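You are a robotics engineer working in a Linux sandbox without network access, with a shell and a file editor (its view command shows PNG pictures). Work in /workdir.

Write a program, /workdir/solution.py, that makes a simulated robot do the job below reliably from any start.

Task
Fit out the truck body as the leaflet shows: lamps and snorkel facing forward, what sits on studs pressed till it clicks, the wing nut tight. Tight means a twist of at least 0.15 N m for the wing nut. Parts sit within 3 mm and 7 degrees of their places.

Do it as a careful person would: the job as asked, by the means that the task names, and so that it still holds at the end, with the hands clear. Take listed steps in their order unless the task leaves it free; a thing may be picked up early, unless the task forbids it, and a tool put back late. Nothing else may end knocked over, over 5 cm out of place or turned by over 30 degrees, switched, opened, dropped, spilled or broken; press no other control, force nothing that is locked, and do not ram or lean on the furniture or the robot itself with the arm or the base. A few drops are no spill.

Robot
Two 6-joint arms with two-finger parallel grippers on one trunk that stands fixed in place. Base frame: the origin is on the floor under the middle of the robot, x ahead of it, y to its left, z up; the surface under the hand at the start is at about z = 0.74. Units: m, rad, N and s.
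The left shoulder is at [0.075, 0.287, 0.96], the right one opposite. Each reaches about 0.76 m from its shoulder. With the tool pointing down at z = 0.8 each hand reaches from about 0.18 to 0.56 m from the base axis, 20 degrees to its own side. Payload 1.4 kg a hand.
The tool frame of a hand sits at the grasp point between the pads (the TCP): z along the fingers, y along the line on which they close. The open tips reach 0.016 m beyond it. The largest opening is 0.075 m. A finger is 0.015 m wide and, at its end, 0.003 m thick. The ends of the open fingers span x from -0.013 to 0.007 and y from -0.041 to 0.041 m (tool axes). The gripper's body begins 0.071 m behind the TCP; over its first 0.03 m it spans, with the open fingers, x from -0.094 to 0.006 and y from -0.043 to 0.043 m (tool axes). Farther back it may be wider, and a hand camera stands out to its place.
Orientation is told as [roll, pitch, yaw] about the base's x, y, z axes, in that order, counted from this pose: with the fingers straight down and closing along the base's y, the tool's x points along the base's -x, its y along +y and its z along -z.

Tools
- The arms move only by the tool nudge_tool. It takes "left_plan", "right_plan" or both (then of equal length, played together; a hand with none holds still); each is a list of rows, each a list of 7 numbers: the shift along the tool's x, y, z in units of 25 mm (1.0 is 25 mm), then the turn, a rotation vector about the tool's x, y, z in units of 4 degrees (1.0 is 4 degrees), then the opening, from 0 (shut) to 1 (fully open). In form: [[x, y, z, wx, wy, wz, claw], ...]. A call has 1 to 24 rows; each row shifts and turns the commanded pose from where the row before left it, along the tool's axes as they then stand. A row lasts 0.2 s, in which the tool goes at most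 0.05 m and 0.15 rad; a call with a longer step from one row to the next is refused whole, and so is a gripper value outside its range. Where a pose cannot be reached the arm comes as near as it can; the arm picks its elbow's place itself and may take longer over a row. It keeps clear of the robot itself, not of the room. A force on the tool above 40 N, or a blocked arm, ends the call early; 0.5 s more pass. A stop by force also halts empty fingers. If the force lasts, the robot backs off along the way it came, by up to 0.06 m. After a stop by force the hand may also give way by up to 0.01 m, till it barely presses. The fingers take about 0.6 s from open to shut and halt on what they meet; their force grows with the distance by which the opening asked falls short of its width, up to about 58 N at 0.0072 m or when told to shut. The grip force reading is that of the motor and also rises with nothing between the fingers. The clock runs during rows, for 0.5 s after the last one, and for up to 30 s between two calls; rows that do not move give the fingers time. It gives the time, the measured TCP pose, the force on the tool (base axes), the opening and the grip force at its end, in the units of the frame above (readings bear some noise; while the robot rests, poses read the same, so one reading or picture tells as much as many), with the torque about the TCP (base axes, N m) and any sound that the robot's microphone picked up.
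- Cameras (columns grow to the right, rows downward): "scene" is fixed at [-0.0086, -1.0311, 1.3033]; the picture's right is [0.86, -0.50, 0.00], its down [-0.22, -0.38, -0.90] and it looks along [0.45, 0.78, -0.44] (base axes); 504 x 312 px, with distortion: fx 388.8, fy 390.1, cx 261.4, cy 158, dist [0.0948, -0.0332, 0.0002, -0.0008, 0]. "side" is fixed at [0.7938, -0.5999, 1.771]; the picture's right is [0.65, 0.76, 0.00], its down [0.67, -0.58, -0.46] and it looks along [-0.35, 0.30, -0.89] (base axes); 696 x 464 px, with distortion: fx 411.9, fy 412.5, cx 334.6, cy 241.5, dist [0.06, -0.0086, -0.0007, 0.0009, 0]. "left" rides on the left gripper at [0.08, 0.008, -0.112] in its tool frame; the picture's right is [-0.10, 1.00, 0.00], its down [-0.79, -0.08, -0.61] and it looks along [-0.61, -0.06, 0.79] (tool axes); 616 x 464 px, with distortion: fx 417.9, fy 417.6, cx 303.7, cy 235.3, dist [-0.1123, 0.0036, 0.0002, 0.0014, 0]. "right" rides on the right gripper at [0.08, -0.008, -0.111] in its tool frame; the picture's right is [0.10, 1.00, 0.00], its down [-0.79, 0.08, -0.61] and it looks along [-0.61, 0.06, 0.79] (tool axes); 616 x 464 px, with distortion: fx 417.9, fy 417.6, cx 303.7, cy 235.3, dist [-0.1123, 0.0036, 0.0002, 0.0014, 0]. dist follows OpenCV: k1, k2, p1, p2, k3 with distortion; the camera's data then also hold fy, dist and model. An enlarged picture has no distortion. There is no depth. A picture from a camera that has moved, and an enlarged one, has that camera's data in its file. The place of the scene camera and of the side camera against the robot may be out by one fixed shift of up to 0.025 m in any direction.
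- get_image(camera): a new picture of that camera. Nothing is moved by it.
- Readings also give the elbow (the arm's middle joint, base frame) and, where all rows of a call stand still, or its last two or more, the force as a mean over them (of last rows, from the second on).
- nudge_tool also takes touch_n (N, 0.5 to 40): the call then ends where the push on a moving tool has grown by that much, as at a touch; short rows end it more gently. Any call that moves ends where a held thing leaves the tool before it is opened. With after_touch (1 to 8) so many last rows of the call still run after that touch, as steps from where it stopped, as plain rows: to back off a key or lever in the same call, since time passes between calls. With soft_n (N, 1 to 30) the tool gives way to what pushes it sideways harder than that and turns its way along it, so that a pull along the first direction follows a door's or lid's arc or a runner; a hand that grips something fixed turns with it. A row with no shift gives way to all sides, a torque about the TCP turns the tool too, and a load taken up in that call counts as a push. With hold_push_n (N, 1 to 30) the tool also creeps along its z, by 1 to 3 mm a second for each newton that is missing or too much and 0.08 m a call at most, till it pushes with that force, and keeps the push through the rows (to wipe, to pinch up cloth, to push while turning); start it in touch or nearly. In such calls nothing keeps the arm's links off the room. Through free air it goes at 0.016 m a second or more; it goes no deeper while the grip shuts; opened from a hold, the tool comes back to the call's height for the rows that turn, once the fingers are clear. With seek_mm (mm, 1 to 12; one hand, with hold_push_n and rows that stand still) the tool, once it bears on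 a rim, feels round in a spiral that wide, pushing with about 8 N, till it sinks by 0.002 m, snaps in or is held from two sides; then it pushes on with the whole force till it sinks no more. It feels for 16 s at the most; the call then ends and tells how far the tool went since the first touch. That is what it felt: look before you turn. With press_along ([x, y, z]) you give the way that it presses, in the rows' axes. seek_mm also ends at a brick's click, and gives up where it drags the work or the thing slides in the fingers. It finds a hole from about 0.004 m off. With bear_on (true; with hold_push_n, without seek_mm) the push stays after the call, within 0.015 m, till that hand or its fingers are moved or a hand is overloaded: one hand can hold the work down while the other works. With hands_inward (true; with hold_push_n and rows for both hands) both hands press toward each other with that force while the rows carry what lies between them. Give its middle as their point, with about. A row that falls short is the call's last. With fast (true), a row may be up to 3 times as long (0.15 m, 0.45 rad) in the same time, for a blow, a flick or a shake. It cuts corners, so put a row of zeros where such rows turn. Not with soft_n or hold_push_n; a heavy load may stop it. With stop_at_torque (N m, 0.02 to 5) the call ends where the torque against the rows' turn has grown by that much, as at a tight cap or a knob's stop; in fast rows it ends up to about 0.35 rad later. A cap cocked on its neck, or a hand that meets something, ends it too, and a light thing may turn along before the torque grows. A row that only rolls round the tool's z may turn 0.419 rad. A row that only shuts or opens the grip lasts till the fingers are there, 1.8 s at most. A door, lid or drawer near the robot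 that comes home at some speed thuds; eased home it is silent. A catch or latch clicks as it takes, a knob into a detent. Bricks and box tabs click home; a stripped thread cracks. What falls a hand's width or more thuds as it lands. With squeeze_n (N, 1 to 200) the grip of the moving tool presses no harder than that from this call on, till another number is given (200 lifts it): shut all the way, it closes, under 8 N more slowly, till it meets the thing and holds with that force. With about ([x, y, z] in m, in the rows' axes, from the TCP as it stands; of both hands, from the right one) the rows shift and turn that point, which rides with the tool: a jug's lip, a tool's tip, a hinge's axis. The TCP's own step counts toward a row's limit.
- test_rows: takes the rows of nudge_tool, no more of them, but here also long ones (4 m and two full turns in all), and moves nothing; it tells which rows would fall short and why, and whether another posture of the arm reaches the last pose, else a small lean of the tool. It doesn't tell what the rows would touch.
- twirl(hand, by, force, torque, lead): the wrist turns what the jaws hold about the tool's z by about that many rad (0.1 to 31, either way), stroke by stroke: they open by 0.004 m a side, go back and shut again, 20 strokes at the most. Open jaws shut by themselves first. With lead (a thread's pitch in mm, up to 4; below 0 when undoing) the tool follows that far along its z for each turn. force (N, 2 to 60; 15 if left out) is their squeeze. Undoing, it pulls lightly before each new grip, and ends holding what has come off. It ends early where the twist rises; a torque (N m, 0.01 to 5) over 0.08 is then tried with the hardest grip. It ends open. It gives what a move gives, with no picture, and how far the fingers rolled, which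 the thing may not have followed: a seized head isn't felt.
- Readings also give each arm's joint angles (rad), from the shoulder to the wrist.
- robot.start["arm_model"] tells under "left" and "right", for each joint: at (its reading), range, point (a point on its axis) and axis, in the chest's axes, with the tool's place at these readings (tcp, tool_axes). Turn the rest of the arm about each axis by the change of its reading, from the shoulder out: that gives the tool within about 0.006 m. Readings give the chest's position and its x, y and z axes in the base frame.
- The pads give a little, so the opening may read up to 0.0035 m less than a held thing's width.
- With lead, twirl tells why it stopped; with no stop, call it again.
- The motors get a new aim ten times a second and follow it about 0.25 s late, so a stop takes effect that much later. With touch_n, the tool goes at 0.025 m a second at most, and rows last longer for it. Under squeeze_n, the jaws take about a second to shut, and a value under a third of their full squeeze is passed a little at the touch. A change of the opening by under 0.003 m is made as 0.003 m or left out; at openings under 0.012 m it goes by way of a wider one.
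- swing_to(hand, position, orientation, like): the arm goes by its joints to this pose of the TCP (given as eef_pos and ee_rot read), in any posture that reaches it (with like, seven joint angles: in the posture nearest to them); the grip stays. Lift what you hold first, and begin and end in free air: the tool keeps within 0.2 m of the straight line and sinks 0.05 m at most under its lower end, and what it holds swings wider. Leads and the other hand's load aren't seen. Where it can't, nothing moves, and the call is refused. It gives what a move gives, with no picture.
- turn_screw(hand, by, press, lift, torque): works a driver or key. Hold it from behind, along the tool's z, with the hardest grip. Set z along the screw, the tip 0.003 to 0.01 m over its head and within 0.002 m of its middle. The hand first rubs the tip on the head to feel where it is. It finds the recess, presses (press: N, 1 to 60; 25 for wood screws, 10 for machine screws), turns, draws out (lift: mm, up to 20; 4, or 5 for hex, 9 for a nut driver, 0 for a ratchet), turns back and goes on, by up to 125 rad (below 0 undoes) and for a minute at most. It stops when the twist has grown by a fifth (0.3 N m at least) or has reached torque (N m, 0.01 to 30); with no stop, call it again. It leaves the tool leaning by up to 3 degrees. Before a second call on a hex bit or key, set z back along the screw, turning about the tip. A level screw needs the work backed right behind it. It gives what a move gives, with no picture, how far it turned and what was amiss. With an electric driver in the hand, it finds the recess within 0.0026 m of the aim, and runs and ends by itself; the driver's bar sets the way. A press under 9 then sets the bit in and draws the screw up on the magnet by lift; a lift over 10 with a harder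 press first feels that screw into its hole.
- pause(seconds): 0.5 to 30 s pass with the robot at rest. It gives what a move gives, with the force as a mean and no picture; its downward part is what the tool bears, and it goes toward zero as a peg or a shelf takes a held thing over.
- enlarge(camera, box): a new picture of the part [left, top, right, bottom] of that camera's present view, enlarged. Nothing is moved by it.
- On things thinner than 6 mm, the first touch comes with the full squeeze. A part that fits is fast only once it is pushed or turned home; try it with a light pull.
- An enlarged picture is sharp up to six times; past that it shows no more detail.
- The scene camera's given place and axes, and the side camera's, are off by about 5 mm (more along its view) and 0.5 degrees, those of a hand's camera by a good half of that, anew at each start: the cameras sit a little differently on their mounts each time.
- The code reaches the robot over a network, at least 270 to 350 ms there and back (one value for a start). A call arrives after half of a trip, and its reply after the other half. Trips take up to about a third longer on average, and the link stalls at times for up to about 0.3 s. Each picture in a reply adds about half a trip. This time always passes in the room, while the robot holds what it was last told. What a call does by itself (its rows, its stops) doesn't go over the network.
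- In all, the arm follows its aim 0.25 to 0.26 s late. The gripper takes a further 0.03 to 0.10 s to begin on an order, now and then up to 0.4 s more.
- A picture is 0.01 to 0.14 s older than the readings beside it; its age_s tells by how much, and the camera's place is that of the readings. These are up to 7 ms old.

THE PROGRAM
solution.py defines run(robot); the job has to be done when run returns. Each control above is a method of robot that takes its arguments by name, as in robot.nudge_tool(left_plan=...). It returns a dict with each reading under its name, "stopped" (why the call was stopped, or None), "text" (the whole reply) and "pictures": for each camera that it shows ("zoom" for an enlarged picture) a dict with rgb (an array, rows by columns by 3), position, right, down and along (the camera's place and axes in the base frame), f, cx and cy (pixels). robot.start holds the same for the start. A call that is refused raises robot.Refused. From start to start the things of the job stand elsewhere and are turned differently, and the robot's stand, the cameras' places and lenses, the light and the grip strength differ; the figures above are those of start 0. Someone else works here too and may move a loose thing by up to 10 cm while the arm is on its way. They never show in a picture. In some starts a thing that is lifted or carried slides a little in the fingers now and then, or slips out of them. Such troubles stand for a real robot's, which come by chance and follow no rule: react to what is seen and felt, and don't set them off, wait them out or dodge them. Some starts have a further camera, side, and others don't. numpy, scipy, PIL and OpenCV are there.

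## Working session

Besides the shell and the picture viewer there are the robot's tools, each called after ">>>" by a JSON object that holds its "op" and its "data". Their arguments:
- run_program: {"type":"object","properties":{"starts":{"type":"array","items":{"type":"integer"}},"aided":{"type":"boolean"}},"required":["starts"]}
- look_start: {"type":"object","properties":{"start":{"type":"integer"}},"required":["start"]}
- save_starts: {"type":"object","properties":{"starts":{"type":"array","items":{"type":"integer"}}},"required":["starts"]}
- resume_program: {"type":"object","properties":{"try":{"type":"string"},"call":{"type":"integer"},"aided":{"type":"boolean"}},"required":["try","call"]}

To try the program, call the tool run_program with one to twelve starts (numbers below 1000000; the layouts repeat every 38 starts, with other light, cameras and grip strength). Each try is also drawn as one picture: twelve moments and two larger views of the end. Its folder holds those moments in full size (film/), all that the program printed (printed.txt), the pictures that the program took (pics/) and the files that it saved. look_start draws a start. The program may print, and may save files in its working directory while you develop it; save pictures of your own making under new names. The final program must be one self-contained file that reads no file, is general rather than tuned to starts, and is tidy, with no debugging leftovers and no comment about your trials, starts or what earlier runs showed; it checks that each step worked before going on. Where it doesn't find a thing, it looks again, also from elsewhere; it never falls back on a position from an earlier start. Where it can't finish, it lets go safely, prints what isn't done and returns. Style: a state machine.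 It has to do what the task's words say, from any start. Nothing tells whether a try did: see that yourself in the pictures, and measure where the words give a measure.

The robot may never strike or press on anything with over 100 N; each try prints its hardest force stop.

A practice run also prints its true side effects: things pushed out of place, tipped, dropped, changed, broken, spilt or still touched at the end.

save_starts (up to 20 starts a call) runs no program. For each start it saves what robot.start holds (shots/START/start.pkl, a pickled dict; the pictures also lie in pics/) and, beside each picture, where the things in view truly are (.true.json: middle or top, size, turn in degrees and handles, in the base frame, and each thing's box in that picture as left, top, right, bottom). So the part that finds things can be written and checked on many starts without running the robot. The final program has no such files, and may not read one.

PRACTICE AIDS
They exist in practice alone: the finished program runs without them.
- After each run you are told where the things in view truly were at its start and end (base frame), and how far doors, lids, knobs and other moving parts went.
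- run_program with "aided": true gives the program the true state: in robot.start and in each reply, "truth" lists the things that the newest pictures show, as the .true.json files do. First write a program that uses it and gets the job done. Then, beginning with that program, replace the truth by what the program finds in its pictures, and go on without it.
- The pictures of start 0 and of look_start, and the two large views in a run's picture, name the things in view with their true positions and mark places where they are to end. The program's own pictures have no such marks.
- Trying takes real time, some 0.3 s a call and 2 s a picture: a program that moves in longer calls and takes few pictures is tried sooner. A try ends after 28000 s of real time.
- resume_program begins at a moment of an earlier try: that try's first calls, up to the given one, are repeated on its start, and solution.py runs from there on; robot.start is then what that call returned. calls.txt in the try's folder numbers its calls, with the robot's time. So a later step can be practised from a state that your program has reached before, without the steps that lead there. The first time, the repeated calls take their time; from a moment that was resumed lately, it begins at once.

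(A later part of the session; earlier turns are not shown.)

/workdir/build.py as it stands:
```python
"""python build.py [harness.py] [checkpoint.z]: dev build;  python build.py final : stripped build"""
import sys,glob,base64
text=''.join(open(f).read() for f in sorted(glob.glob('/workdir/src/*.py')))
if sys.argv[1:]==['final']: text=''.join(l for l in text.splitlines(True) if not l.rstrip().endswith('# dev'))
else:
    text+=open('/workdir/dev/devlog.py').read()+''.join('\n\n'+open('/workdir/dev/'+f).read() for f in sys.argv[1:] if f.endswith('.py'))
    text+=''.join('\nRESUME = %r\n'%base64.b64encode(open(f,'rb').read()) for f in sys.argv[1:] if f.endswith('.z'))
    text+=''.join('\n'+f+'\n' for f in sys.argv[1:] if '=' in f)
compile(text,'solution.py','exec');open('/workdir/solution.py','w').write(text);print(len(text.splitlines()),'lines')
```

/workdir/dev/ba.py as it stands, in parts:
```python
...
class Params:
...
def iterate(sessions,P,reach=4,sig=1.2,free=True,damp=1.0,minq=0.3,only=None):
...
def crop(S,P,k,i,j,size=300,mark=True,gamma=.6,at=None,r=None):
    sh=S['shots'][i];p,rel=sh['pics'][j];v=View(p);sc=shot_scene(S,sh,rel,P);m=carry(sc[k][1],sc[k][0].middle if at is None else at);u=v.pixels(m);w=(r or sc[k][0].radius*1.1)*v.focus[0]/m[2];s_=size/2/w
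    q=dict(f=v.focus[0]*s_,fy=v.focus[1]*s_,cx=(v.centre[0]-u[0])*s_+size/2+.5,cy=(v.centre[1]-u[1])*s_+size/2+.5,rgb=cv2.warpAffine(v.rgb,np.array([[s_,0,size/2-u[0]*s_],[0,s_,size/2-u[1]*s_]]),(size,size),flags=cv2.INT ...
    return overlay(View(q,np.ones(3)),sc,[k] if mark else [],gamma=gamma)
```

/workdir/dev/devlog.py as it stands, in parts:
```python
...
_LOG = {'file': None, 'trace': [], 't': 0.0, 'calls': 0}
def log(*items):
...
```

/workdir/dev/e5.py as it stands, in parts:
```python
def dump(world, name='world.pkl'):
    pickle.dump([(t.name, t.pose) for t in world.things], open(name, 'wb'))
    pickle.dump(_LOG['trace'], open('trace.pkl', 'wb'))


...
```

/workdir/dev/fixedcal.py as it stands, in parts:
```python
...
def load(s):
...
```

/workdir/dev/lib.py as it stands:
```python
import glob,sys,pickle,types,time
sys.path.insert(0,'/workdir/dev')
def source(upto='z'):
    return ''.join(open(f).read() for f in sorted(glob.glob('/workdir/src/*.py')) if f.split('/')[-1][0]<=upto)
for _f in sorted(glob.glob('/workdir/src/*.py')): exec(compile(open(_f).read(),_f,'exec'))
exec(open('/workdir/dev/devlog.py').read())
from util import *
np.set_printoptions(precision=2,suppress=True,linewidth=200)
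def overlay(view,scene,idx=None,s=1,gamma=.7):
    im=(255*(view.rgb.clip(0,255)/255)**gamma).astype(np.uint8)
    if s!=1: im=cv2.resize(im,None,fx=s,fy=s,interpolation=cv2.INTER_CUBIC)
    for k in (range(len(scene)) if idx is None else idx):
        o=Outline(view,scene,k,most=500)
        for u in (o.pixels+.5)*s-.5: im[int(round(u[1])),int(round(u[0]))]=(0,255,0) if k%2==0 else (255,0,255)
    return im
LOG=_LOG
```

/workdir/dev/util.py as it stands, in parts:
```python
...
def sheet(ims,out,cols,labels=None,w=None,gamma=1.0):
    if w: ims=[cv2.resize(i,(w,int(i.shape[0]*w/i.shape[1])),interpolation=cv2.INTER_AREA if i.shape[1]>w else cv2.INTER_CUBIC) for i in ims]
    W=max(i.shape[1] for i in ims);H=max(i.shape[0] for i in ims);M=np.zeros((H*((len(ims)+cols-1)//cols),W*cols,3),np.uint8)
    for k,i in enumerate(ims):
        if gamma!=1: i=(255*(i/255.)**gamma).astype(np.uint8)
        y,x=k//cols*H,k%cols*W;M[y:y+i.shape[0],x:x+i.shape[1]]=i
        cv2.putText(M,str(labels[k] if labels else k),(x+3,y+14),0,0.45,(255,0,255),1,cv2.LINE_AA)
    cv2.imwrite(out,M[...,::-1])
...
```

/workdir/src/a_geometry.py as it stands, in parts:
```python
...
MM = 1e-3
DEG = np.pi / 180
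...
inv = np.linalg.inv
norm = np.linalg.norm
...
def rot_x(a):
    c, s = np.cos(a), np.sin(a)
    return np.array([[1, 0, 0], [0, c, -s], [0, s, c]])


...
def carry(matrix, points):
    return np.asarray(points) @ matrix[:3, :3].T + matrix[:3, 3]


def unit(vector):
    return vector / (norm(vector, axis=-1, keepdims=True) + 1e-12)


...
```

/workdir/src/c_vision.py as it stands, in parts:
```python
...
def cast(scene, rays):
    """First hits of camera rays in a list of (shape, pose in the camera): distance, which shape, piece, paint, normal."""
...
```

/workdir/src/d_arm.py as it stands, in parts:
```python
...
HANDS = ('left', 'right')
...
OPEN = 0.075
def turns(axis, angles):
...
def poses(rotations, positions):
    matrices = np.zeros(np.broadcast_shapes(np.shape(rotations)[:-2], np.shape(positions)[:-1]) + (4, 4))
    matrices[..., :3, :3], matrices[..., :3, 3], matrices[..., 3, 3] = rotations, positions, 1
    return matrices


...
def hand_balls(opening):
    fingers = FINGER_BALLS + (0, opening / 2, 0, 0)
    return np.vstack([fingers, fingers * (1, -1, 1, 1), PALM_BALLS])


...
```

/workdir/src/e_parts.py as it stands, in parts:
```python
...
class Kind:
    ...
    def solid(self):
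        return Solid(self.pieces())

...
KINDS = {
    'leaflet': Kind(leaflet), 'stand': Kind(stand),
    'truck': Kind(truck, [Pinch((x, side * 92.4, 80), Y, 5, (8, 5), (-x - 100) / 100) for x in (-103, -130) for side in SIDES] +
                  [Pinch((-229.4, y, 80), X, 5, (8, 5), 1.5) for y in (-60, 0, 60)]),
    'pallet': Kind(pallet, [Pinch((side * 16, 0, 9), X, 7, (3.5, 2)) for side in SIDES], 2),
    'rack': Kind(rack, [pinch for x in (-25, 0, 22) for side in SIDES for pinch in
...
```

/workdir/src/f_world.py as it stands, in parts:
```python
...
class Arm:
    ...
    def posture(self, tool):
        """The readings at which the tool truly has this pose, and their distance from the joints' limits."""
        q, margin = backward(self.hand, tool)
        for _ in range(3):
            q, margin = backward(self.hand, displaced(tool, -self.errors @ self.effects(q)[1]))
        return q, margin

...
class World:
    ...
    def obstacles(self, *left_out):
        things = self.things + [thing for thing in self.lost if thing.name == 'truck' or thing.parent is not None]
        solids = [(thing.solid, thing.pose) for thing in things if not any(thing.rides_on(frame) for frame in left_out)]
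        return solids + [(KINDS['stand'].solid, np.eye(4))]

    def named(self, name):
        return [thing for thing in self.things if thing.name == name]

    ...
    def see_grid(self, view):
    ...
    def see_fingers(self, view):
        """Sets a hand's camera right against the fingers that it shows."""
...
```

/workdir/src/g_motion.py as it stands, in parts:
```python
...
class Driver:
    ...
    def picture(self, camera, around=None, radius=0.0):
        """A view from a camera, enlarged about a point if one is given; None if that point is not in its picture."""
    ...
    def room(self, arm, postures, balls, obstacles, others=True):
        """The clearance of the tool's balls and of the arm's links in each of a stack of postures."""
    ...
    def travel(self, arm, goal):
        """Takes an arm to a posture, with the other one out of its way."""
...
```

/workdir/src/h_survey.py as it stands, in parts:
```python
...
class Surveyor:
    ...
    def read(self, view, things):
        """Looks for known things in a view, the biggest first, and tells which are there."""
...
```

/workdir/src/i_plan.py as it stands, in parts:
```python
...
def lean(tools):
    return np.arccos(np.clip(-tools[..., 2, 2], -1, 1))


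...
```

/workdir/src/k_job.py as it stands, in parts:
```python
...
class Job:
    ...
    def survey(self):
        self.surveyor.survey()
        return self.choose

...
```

```bash
cd /workdir; grep -n "def \|^class\|^[A-Z_]* =" src/h_survey.py; grep -n "def look" -A22 src/h_survey.py; grep -n "def vantage\|def visit\|def viewpoint" -A30 src/h_survey.py | head -60; cat dev/data.py | head -30; python - <<'E'
import pickle
S=pickle.load(open('R.pkl','rb'));print(type(S),len(S));s=S[0];print(s.keys(),s['things'][0].keys(),s['shots'][0].keys())
E
```

```text
6:SIGNS = {
13:WORKSPACE = np.array([(0.14, -0.85), (0.86, 0.75)])
14:NEEDED = collections.Counter([name for name, _, _ in JOB] + ['truck', 'pallet'])
15:CELLS = np.mgrid[0.19:0.8:0.05, -0.75:0.6:0.05, TABLE_Z + 0.01:1:1].reshape(3, -1).T
16:PALLET_Z = TABLE_Z + 12 * MM
19:def coverage(view, scene, index):
34:def glints(view):
40:class Surveyor:
43:    def __init__(self, driver):
46:    def read(self, view, things):
57:    def look(self, camera, things, around=None, radius=0.0):
67:    def taken(self, view):
79:    def spots(self, view, paint, height, least, most):
94:    def identify(self, view, names, spot, height=TABLE_Z):
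139:    def enter(self, view, name, place, height=TABLE_Z):
147:    def find_truck(self, view):
153:    def find_leaflet(self, view):
176:    def missing(self):
179:    def discover(self, view):
202:    def sights(self, arm, postures, points):
218:    def vantage(self, arm, points, weights):
229:    def scan(self, points, weights, most):
247:    def take_in(self, view):
254:    def overview(self):
265:    def search(self):
272:    def survey(self):
57:    def look(self, camera, things, around=None, radius=0.0):
58-        view = self.driver.picture(camera, around, radius)
59-        if view is None:
60-            return {}
61-        if camera.parent is not None and (around is None or radius > 0.06):
62-            self.world.see_grid(view)
63-        seen = self.read(view, things)
64-        snap(self.world, view, things)  # dev
65-        return seen
66-
67-    def taken(self, view):
68-        """The pixels of a view that known things, the hands and the robot's stand account for."""
69-        eye = view.camera.pose @ view.offset
70-        scene = self.world.scene(eye) + [(KINDS['stand'].solid, inv(eye))]
71-        if view.taken[0] != len(scene):
72-            coarse = np.stack(np.meshgrid(np.arange(1.5, view.size[0], 4), np.arange(1.5, view.size[1], 4)), -1)
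73-            hits = (cast(scene, view.rays(coarse.reshape(-1, 2)))[1] >= 0).reshape(coarse.shape[:2]).astype(np.uint8)
74-            if view.camera.parent is not None:
75-                hits[view.rays(coarse)[..., 1] > 0.27] = 1
76-            view.taken = len(scene), cv2.dilate(cv2.resize(hits, tuple(view.size), interpolation=cv2.INTER_NEAREST), np.ones((9, 9), np.uint8))
77-        return view.taken[1]
78-
79-    def spots(self, view, paint, height, least, most):
218:    def vantage(self, arm, points, weights):
219-        """A posture high over the table from which the hand's camera shows the most of some points, and how well it does."""
220-        swivel, out, height, lean, roll = self.random.uniform((-1.3, 0.12, 0.96, -0.6, -1.5), (1.3, 0.55, 1.12, 0.35, 1.5), (260, 5)).T
221-        spots = SHOULDERS[arm.hand] * (1, 1, 0) + np.c_[out * np.cos(swivel), out * np.sin(swivel), height]
222-        postures, margins = arm.posture(poses(turns(2, swivel) @ turns(1, lean) @ DOWN @ turns(2, roll), spots))
223-        postures = postures[(margins > 0.08) & (np.abs(spots[:, 1]) < 0.7) & (spots[:, 1] * SHOULDERS[arm.hand][1] > -0.02)]
224-        postures = postures[self.driver.room(arm, postures, hand_balls(OPEN), self.world.obstacles(arm), False) > 0.039]
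225-        sights = self.sights(arm, postures, points)
226-        best = (sights @ weights / (3 + norm(postures - arm.q, axis=1))).argmax()
227-        return postures[best], sights[best]
228-
229-    def scan(self, points, weights, most):
230-        """Takes the hands' cameras round to show some points till nothing is missing."""
231-        for _ in range(most):
232-            if not self.missing() or weights.max() < 0.1:
233-                return
234-            options = [(arm, *self.vantage(arm, points, weights)) for arm in self.world.arms.values() if arm.held is None]
235-            arm, posture, sight = max(options, key=lambda option: option[2] @ weights)
236-            log('scan', arm.hand, posture, sight @ weights, weights.sum(), self.missing())  # dev
237-            weights = weights * (1 - 0.85 * sight)
238-            try:
239-                self.driver.travel(arm, posture)
240-            except Trouble as trouble:
241-                log('  trouble', trouble)  # dev
242-                continue
243-            self.take_in(self.driver.picture(self.world.cameras[arm.hand]))
244-            if 'truck' in self.missing() or not self.world.named('leaflet'):
245-                self.overview()
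246-
247-    def take_in(self, view):
248-        if view.camera.parent is not None:
from lib import *
import k0
KIND={'truck body':'truck','fuel can':'fuel','water can':'water','model extinguisher':'extinguisher','spare tyre':'tyre','roof rack':'rack','spot lamp':'lamp','recovery board':'board','cargo case':'case','snorkel':'snorkel','winch':'winch','bull bar':'bull_bar'}
def makers(ns=None):
    g=ns or globals()
    return dict(truck=g['truck'],fuel=lambda:g['can']('red'),water=lambda:g['can']('blue'),extinguisher=g['extinguisher'],tyre=g['tyre'],rack=g['rack'],lamp=g['lamp'],board=g['board'],case=g['case'],snorkel=g['snorkel'],winch=g['winch'],bull_bar=g['bull_bar'],cooler=g['cooler'],nut=g['wing_nut'])
SH={k:Shape(f()) for k,f in makers().items()}
FING=Shape(finger());PALM=Shape(palm())
def hand_scene(cam_in_tool,w):
    C=inv(cam_in_tool)
    return [(PALM,C),(FING,C@shift((0,w/2,0))),(FING,C@pose(np.diag([1.,-1,1]),(0,-w/2,0)))]
<class 'list'> 3
dict_keys(['things', 'shots', 'o', 'go']) dict_keys(['kind', 'T']) dict_keys(['C', 'C0', 'pics', 'sig', 'q', 'cov'])
```

```bash
cd /workdir; cat > dev/h_close.py <<'E'
def hook(job):
    job.survey()
    world, driver, rng, shots = job.world, job.driver, np.random.default_rng(int(job.driver.robot.start['left_eef_pos'][0] * 1e4)), []
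    _LOG['snap'] = False; _LOG['cases'] = False
    truck = world.named('truck')[0]
    targets = [(t, t.solid.middle, max(1.25 * t.solid.radius, 0.025), 0.16 + 0.6 * t.solid.radius) for t in world.things if t.name not in ('truck', 'leaflet')]
    seen = collections.Counter(); keepers = []
    for t in targets:
        seen[t[0].name] += 1
        if seen[t[0].name] <= (2 if t[0].name == 'lamp' else 1): keepers.append(t)
    targets = keepers + [(truck, MM * np.array(p), r, 0.2) for p, r in (((-15, 0, 150), 0.1), ((96, -80, 86), 0.05), ((226, 0, 35), 0.08), ((-198, -52, 70), 0.05), ((-120, -50, 65), 0.05), ((-157, 38, 85), 0.05))]
    targets.sort(key=lambda t: carry(t[0].pose, t[1])[1])
    for thing, local, radius, distance in targets:
        point, taken = carry(thing.pose, local), []
        options = []
        for arm in world.arms.values():
            n = 1500
            el, az, roll = np.arcsin(rng.uniform(0.3, 1, n)), rng.uniform(0, 2 * np.pi, n), rng.uniform(0, 2 * np.pi, n)
            ways = np.c_[np.cos(el) * np.cos(az), np.cos(el) * np.sin(az), np.sin(el)]
            eyes = poses(turns(2, az) @ turns(1, -np.pi / 2 - el) @ turns(2, roll) @ rot_x(-12 * DEG), point + ways * distance * rng.uniform(1, 1.2, (n, 1)))
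            tools = eyes @ inv(world.cameras[arm.hand].local)
            q, m = arm.posture(tools)
            ok = np.flatnonzero((m > 0.08) & (lean(tools) < 80 * DEG))
            if len(ok): ok = ok[driver.room(arm, q[ok], hand_balls(OPEN), world.obstacles(arm), False) > 0.016]
            for k in ok[:60]:
                c = carry(inv(eyes[k]), point); sc = [(t.solid, inv(eyes[k]) @ t.pose) for t in world.things] + [(KINDS['stand'].solid, inv(eyes[k]))]
                if cast(sc, unit(c)[None])[0][0] > norm(c) - 0.6 * radius: options.append((arm, q[k], ways[k]))
        for _ in range(5):
            if not options: break
            k = int(np.argmax([min([norm(o[2] - w) for w in taken] + [2 - o[2][2]]) for o in options])); arm, q, way = options.pop(k)
            try: driver.travel(arm, q)
            except Trouble as e: log('trouble', e); continue
            taken.append(way); camera = world.cameras[arm.hand]
            full = driver.picture(camera); world.see_grid(full); world.see_fingers(full) if len(shots) % 10 == 0 else None
            job.surveyor.read(full, [thing])
            zoom = driver.picture(camera, point, radius)
            if zoom is None: continue
            job.surveyor.read(zoom, [thing])
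            pack = lambda v: ({**v.picture, 'rgb': cv2.imencode('.png', np.ascontiguousarray(v.picture['rgb']))[1]}, v.offset)
            shots.append(dict(C=camera.pose, C0=camera.pose, pics=[pack(full), pack(zoom)], hand=arm.hand, w=arm.width, target=world.things.index(thing), local=local, radius=radius))
        log('done', thing.name, len(taken))
    pickle.dump(dict(shots=shots, things=[(t.name, t.pose) for t in world.things], grid=world.grid.pose, mount={h: world.cameras[h].local for h in HANDS}), open('close.pkl', 'wb'))
    raise SystemExit
E
python build.py h_close.py DUMP=False
```

```text
2698 lines
```

>>> {"op": "run_program", "data": {"starts": [2,14,19]}}

```text
start 2: the program ran to its end; ended at 1498 s after 498 calls; force stops 0; side effects: none; picture: runs/042_start2/film.png
truly, at the start (base frame, m): truck body middle [0.411, -0.044, 0.818], turned -89.0 degrees; fuel can middle [0.55, 0.079, 0.763], turned -67.0 degrees; water can middle [0.576, 0.246, 0.763], turned 121.0 degrees; model extinguisher middle [0.23, 0.434, 0.763], turned -117.0 degrees; spare tyre middle [0.509, 0.364, 0.757], turned 22.0 degrees; roof rack middle [0.55, -0.423, 0.756], turned -121.0 degrees; spot lamp middle [0.39, -0.375, 0.747], turned -137.0 degrees; spot lamp middle [0.253, -0.127, 0.747], turned 36.0 degrees; spot lamp middle [0.367, -0.329, 0.747], turned 18.0 degrees; spot lamp middle [0.602, -0.217, 0.747], turned 121.0 degrees; recovery board middle [0.21, 0.04, 0.756], turned -72.0 degrees; recovery board middle [0.258, 0.056, 0.756], turned -72.0 degrees; cargo case middle [0.245, -0.198, 0.754], turned -2.0 degrees; snorkel middle [0.25, -0.491, 0.748], turned 116.0 degrees; winch middle [0.295, -0.367, 0.751], turned 128.0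 degrees; bull bar middle [0.408, -0.527, 0.778], turned 9.0 degrees
truly, at the end (base frame, m): truck body middle [0.411, -0.044, 0.818], turned -89.0 degrees; fuel can middle [0.55, 0.079, 0.763], turned -67.0 degrees; water can middle [0.576, 0.246, 0.763], turned 121.0 degrees; model extinguisher middle [0.23, 0.434, 0.763], turned -117.0 degrees; spare tyre middle [0.509, 0.364, 0.757], turned 22.0 degrees; roof rack middle [0.55, -0.423, 0.756], turned -121.0 degrees; spot lamp middle [0.39, -0.375, 0.747], turned -137.0 degrees; spot lamp middle [0.253, -0.127, 0.747], turned 36.0 degrees; spot lamp middle [0.367, -0.329, 0.747], turned 18.0 degrees; spot lamp middle [0.602, -0.217, 0.747], turned 121.0 degrees; recovery board middle [0.21, 0.04, 0.756], turned -72.0 degrees; recovery board middle [0.258, 0.056, 0.756], turned -72.0 degrees; cargo case middle [0.245, -0.198, 0.754], turned -2.0 degrees; snorkel middle [0.25, -0.491, 0.748], turned 116.0 degrees; winch middle [0.295, -0.367, 0.751], turned 128.0 degrees; bull bar middle [0.401, -0.5, 0.778], turned 6.0 degrees
t 1496.5 cpu 181 pics 46 fitted 0 failures 0

start 14: the program ran to its end; ended at 1824 s after 570 calls; force stops 0; side effects: none; picture: runs/042_start14/film.png
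truly, at the start (base frame, m): truck body middle [0.467, -0.247, 0.818], turned -87.0 degrees; fuel can middle [0.628, 0.021, 0.763], turned 53.0 degrees; water can middle [0.315, -0.161, 0.763], turned -80.0 degrees; model extinguisher middle [0.545, 0.228, 0.763], turned 74.0 degrees; spare tyre middle [0.313, 0.284, 0.757], turned 80.0 degrees; roof rack middle [0.546, -0.646, 0.756], turned -160.0 degrees; spot lamp middle [0.253, -0.17, 0.747], turned 170.0 degrees; spot lamp middle [0.263, -0.276, 0.747], turned -32.0 degrees; spot lamp middle [0.289, -0.427, 0.747], turned -64.0 degrees; spot lamp middle [0.296, -0.593, 0.747], turned 5.0 degrees; recovery board middle [0.272, -0.079, 0.756], turned -83.0 degrees; recovery board middle [0.322, -0.072, 0.756], turned -83.0 degrees; cargo case middle [0.309, -0.222, 0.754], turned -171.0 degrees; snorkel middle [0.31, -0.683, 0.748], turned 10.0 degrees; winch middle [0.617, -0.305, 0.751], turned -77.0 degrees; bull bar middle [0.382, -0.65, 0.748], turned -170.0 degrees
truly, at the end (base frame, m): truck body middle [0.467, -0.247, 0.818], turned -87.0 degrees; fuel can middle [0.628, 0.021, 0.763], turned 53.0 degrees; water can middle [0.315, -0.161, 0.763], turned -80.0 degrees; model extinguisher middle [0.545, 0.228, 0.763], turned 74.0 degrees; spare tyre middle [0.313, 0.284, 0.757], turned 80.0 degrees; roof rack middle [0.546, -0.646, 0.756], turned -160.0 degrees; spot lamp middle [0.253, -0.17, 0.747], turned 170.0 degrees; spot lamp middle [0.263, -0.276, 0.747], turned -32.0 degrees; spot lamp middle [0.289, -0.427, 0.747], turned -64.0 degrees; spot lamp middle [0.296, -0.593, 0.747], turned 5.0 degrees; recovery board middle [0.272, -0.079, 0.756], turned -83.0 degrees; recovery board middle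 [0.322, -0.072, 0.756], turned -83.0 degrees; cargo case middle [0.309, -0.222, 0.754], turned -171.0 degrees; snorkel middle [0.31, -0.683, 0.748], turned 10.0 degrees; winch middle [0.617, -0.305, 0.751], turned -77.0 degrees; bull bar middle [0.382, -0.65, 0.748], turned -170.0 degrees
t 1822.8 cpu 236 pics 58 fitted 0 failures 0

start 19: the program ran to its end; ended at 1535 s after 498 calls; force stops 0; side effects: none; picture: runs/042_start19/film.png
truly, at the start (base frame, m): truck body middle [0.415, -0.045, 0.818], turned -91.0 degrees; fuel can middle [0.226, 0.231, 0.763], turned 135.0 degrees; water can middle [0.38, 0.421, 0.763], turned -165.0 degrees; model extinguisher middle [0.278, -0.101, 0.763], turned 120.0 degrees; spare tyre middle [0.538, 0.336, 0.757], turned -104.0 degrees; roof rack middle [0.47, -0.429, 0.756], turned 125.0 degrees; spot lamp middle [0.216, -0.197, 0.747], turned -153.0 degrees; spot lamp middle [0.219, -0.094, 0.747], turned -69.0 degrees; spot lamp middle [0.242, -0.297, 0.747], turned 118.0 degrees; spot lamp middle [0.264, -0.209, 0.747], turned -89.0 degrees; recovery board middle [0.209, 0.122, 0.756], turned -81.0 degrees; recovery board middle [0.258, 0.129, 0.756], turned -81.0 degrees; cargo case middle [0.241, -0.016, 0.754], turned 119.0 degrees; snorkel middle [0.254, -0.429, 0.748], turned 150.0 degrees; winch middle [0.585, -0.227, 0.751], turned 150.0 degrees; bull bar middle [0.275, -0.552, 0.748], turned -102.0 degrees
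truly, at the end (base frame, m): truck body middle [0.415, -0.045, 0.818], turned -91.0 degrees; fuel can middle [0.226, 0.231, 0.763], turned 135.0 degrees; water can middle [0.38, 0.421, 0.763], turned -165.0 degrees; model extinguisher middle [0.278, -0.101, 0.763], turned 120.0 degrees; spare tyre middle [0.538, 0.336, 0.757], turned -104.0 degrees; roof rack middle [0.47, -0.429, 0.756], turned 125.0 degrees; spot lamp middle [0.216, -0.197, 0.747], turned -153.0 degrees; spot lamp middle [0.219, -0.094, 0.747], turned -69.0 degrees; spot lamp middle [0.242, -0.297, 0.747], turned 118.0 degrees; spot lamp middle [0.264, -0.209, 0.747], turned -89.0 degrees; recovery board middle [0.209, 0.122, 0.756], turned -81.0 degrees; recovery board middle [0.258, 0.129, 0.756], turned -81.0 degrees; cargo case middle [0.241, -0.016, 0.754], turned 119.0 degrees; snorkel middle [0.254, -0.429, 0.748], turned 150.0 degrees; winch middle [0.585, -0.227, 0.751], turned 150.0 degrees; bull bar middle [0.275, -0.552, 0.748], turned -102.0 degrees
t 1534.2 cpu 206 pics 57 fitted 0 failures 0
```

```bash
cd /workdir; export OMP_NUM_THREADS=1; cp src/b_shapes.py tmp/b_shapes_0427.py; cat > dev/t15.py <<'E'
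from ba import *
NAME={'water can':'water','fuel can':'fuel','bull bar':'bull_bar'}
P=Params();SS=[]
for n in (2,14,19):
    D=pickle.load(open(f'/workdir/runs/042_start{n}/close.pkl','rb'))
    things=[];idx={}
    for k,(name,T) in enumerate(D['things']):
        if name=='leaflet': continue
        t=dict(kind=NAME.get(name,name),T=T,floor=None if name=='board' else .74)
        if name not in ('lamp','snorkel','winch','bull bar','nut') or T[2,2]>.98: t['up']=(0,0,1)
        if name=='lamp' and T[2,0]>.98: t['up']=(1,0,0)
        if n==2 and name=='bull bar': t['skip']=True
        idx[k]=len(things);things.append(t)
    shots=[]
    for sh in D['shots']:
        sh['pics']=[({**p,'rgb':cv2.imdecode(p['rgb'],1)},rel) for p,rel in sh['pics']];sh['target']=idx[sh['target']];sh['sig']=[.004]*3+[.02]*3;shots.append(sh)
    SS.append(dict(things=things,shots=shots,grid=D['grid'],mount=dict(D['mount']),mount0=dict(D['mount'])));print(len(shots))
t0=time.time()
for r,s in ((7,3),(4,1.5)): iterate(SS,P,r,s,free=False,minq=.2);print(time.time()-t0)
pickle.dump(SS,open('/workdir/C.pkl','wb'))
E
cd dev; python t15.py
```

```text
92
95
85
grid:0.85/0.00 truck:0.80/0.44 lamp:0.82/0.49 rack:0.84/0.63 winch:0.80/0.61 snorkel:0.85/0.44 finger:0.85/0.52 case:0.79/0.37 cooler:0.84/0.34 board:0.80/0.36 nut:0.82/0.52 pallet:0.61/0.67 extinguisher:0.79/0.37 fuel:0.80/0.40 water:0.80/0.32 tyre:0.81/0.93 bull_bar:0.85/0.80 dmax 0.00
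54.03042531013489
grid:0.85/0.00 truck:0.75/0.32 lamp:0.78/0.33 rack:0.78/0.46 winch:0.75/0.47 snorkel:0.82/0.36 finger:0.77/0.42 case:0.76/0.29 cooler:0.81/0.29 board:0.77/0.24 nut:0.76/0.49 pallet:0.47/0.50 extinguisher:0.77/0.34 tyre:0.74/0.67 fuel:0.76/0.33 water:0.77/0.24 bull_bar:0.74/0.63 dmax 0.00
102.35961151123047
```

```bash
cd /workdir; export OMP_NUM_THREADS=1; cat > dev/t16.py <<'E'
"""t16.py kinds n size cols [mark]: close crops"""
from ba import *
SS=pickle.load(open('/workdir/C.pkl','rb'));P=Params();ims=[];lab=[]
n,size,cols=map(int,sys.argv[2:5]);mark=len(sys.argv)<6
for kind in sys.argv[1].split(','):
    kind,_,part=kind.partition(':')
    c=[(S,i) for S in SS for i,sh in enumerate(S['shots']) if S['things'][sh['target']]['kind']==kind and not S['things'][sh['target']].get('skip') and (not part or abs(sh['local'][0]*1e3-int(part))<1)]
    way=lambda S,i:unit(carry(inv(S['things'][S['shots'][i]['target']]['T']),S['shots'][i]['C'][:3,3])-S['shots'][i]['local'])
    got=[]
    for _ in range(min(n,len(c))):
        k=int(np.argmax([min([norm(way(*a)-way(*b)) for b in got]+[9]) for a in c]));got.append(c.pop(k))
    for S,i in got:
        sh=S['shots'][i];ims.append(crop(S,P,sh['target'],i,1,size,mark,.55,at=sh['local'],r=sh['radius']*.9 if part else None));lab.append(kind+str(way(S,i).round(1)))
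sheet(ims,'/workdir/tmp/a.png',cols,lab)
E
rm -f tmp/a.png; cd dev; python t16.py lamp,snorkel,winch 5 380 5
```

```text
(no output)
```

View /workdir/tmp/a.png

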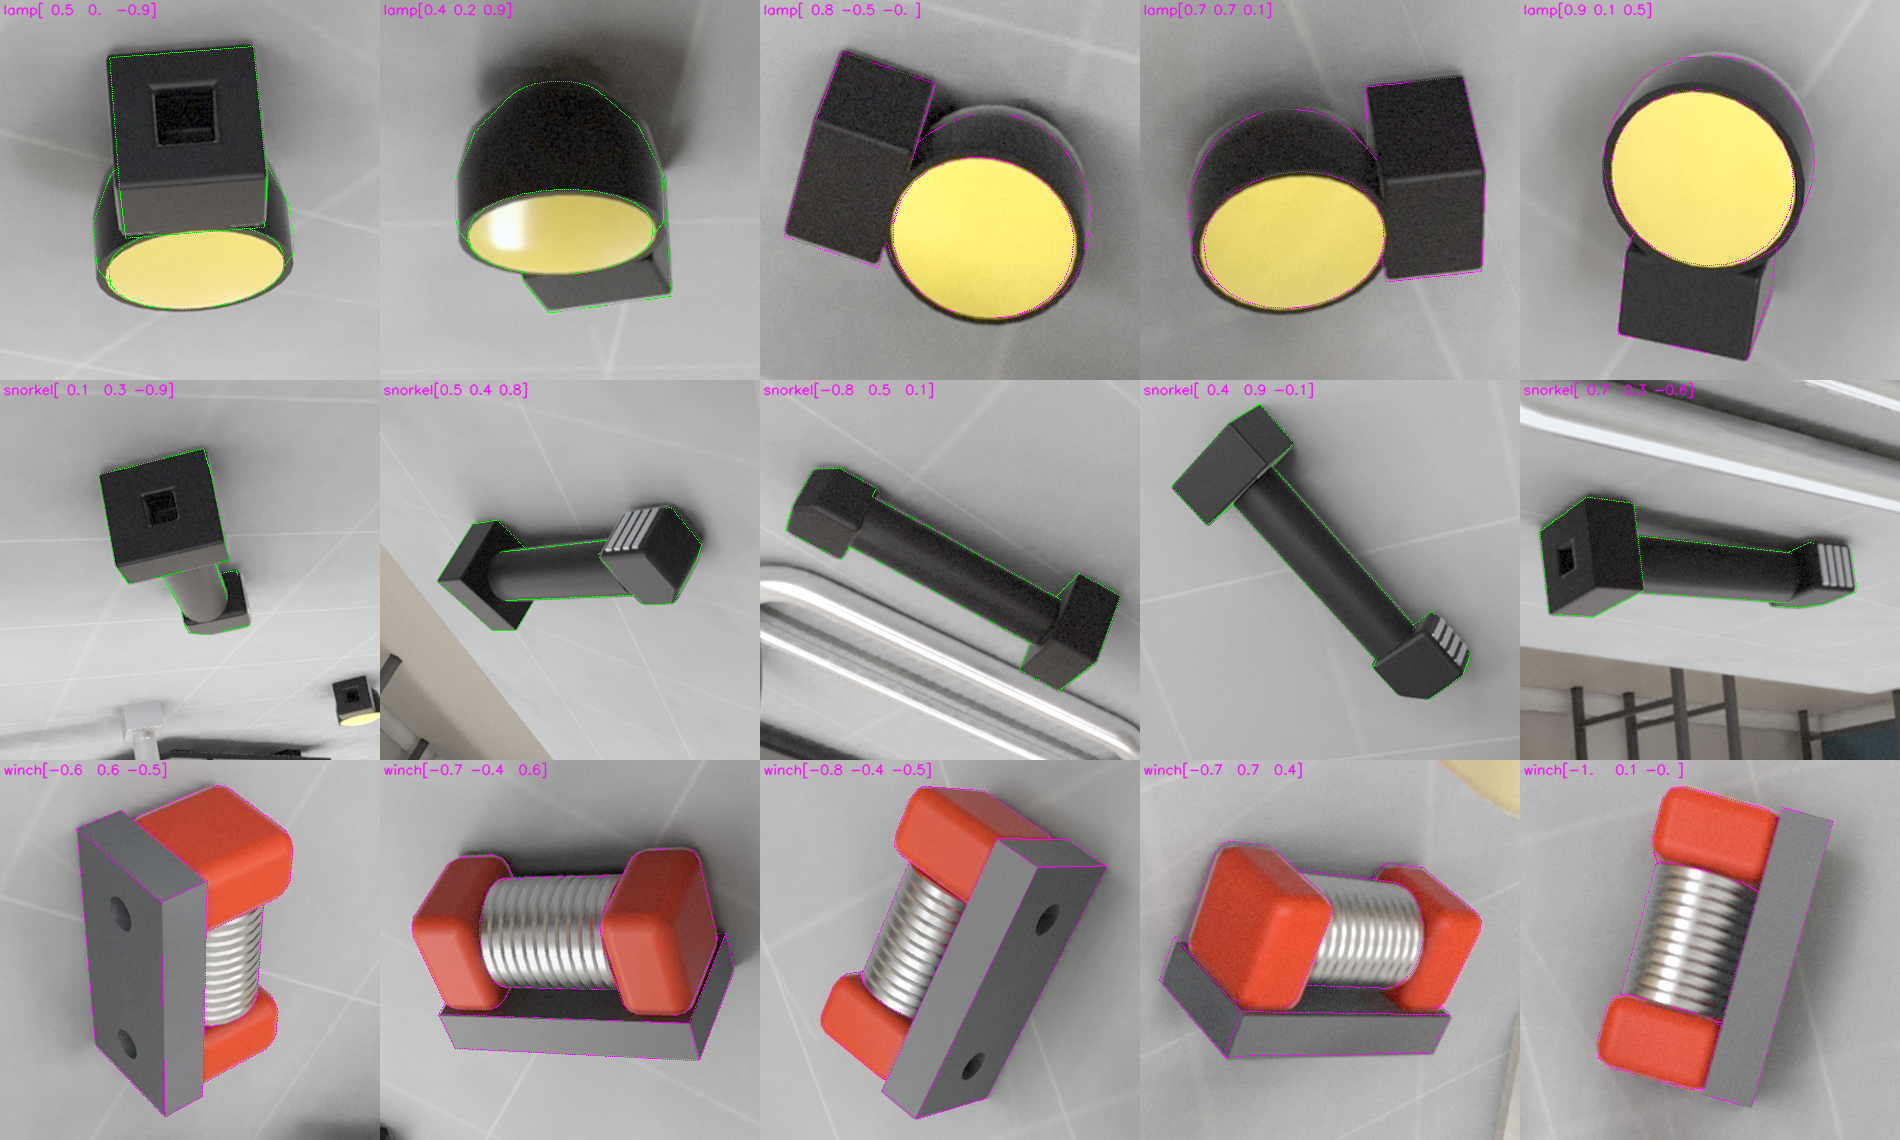

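```bash
cd /workdir; export OMP_NUM_THREADS=1; rm -f tmp/a.png; cd dev; python t16.py nut,tyre,bull_bar,water,extinguisher 5 380 5
```

```text
(no output)
```

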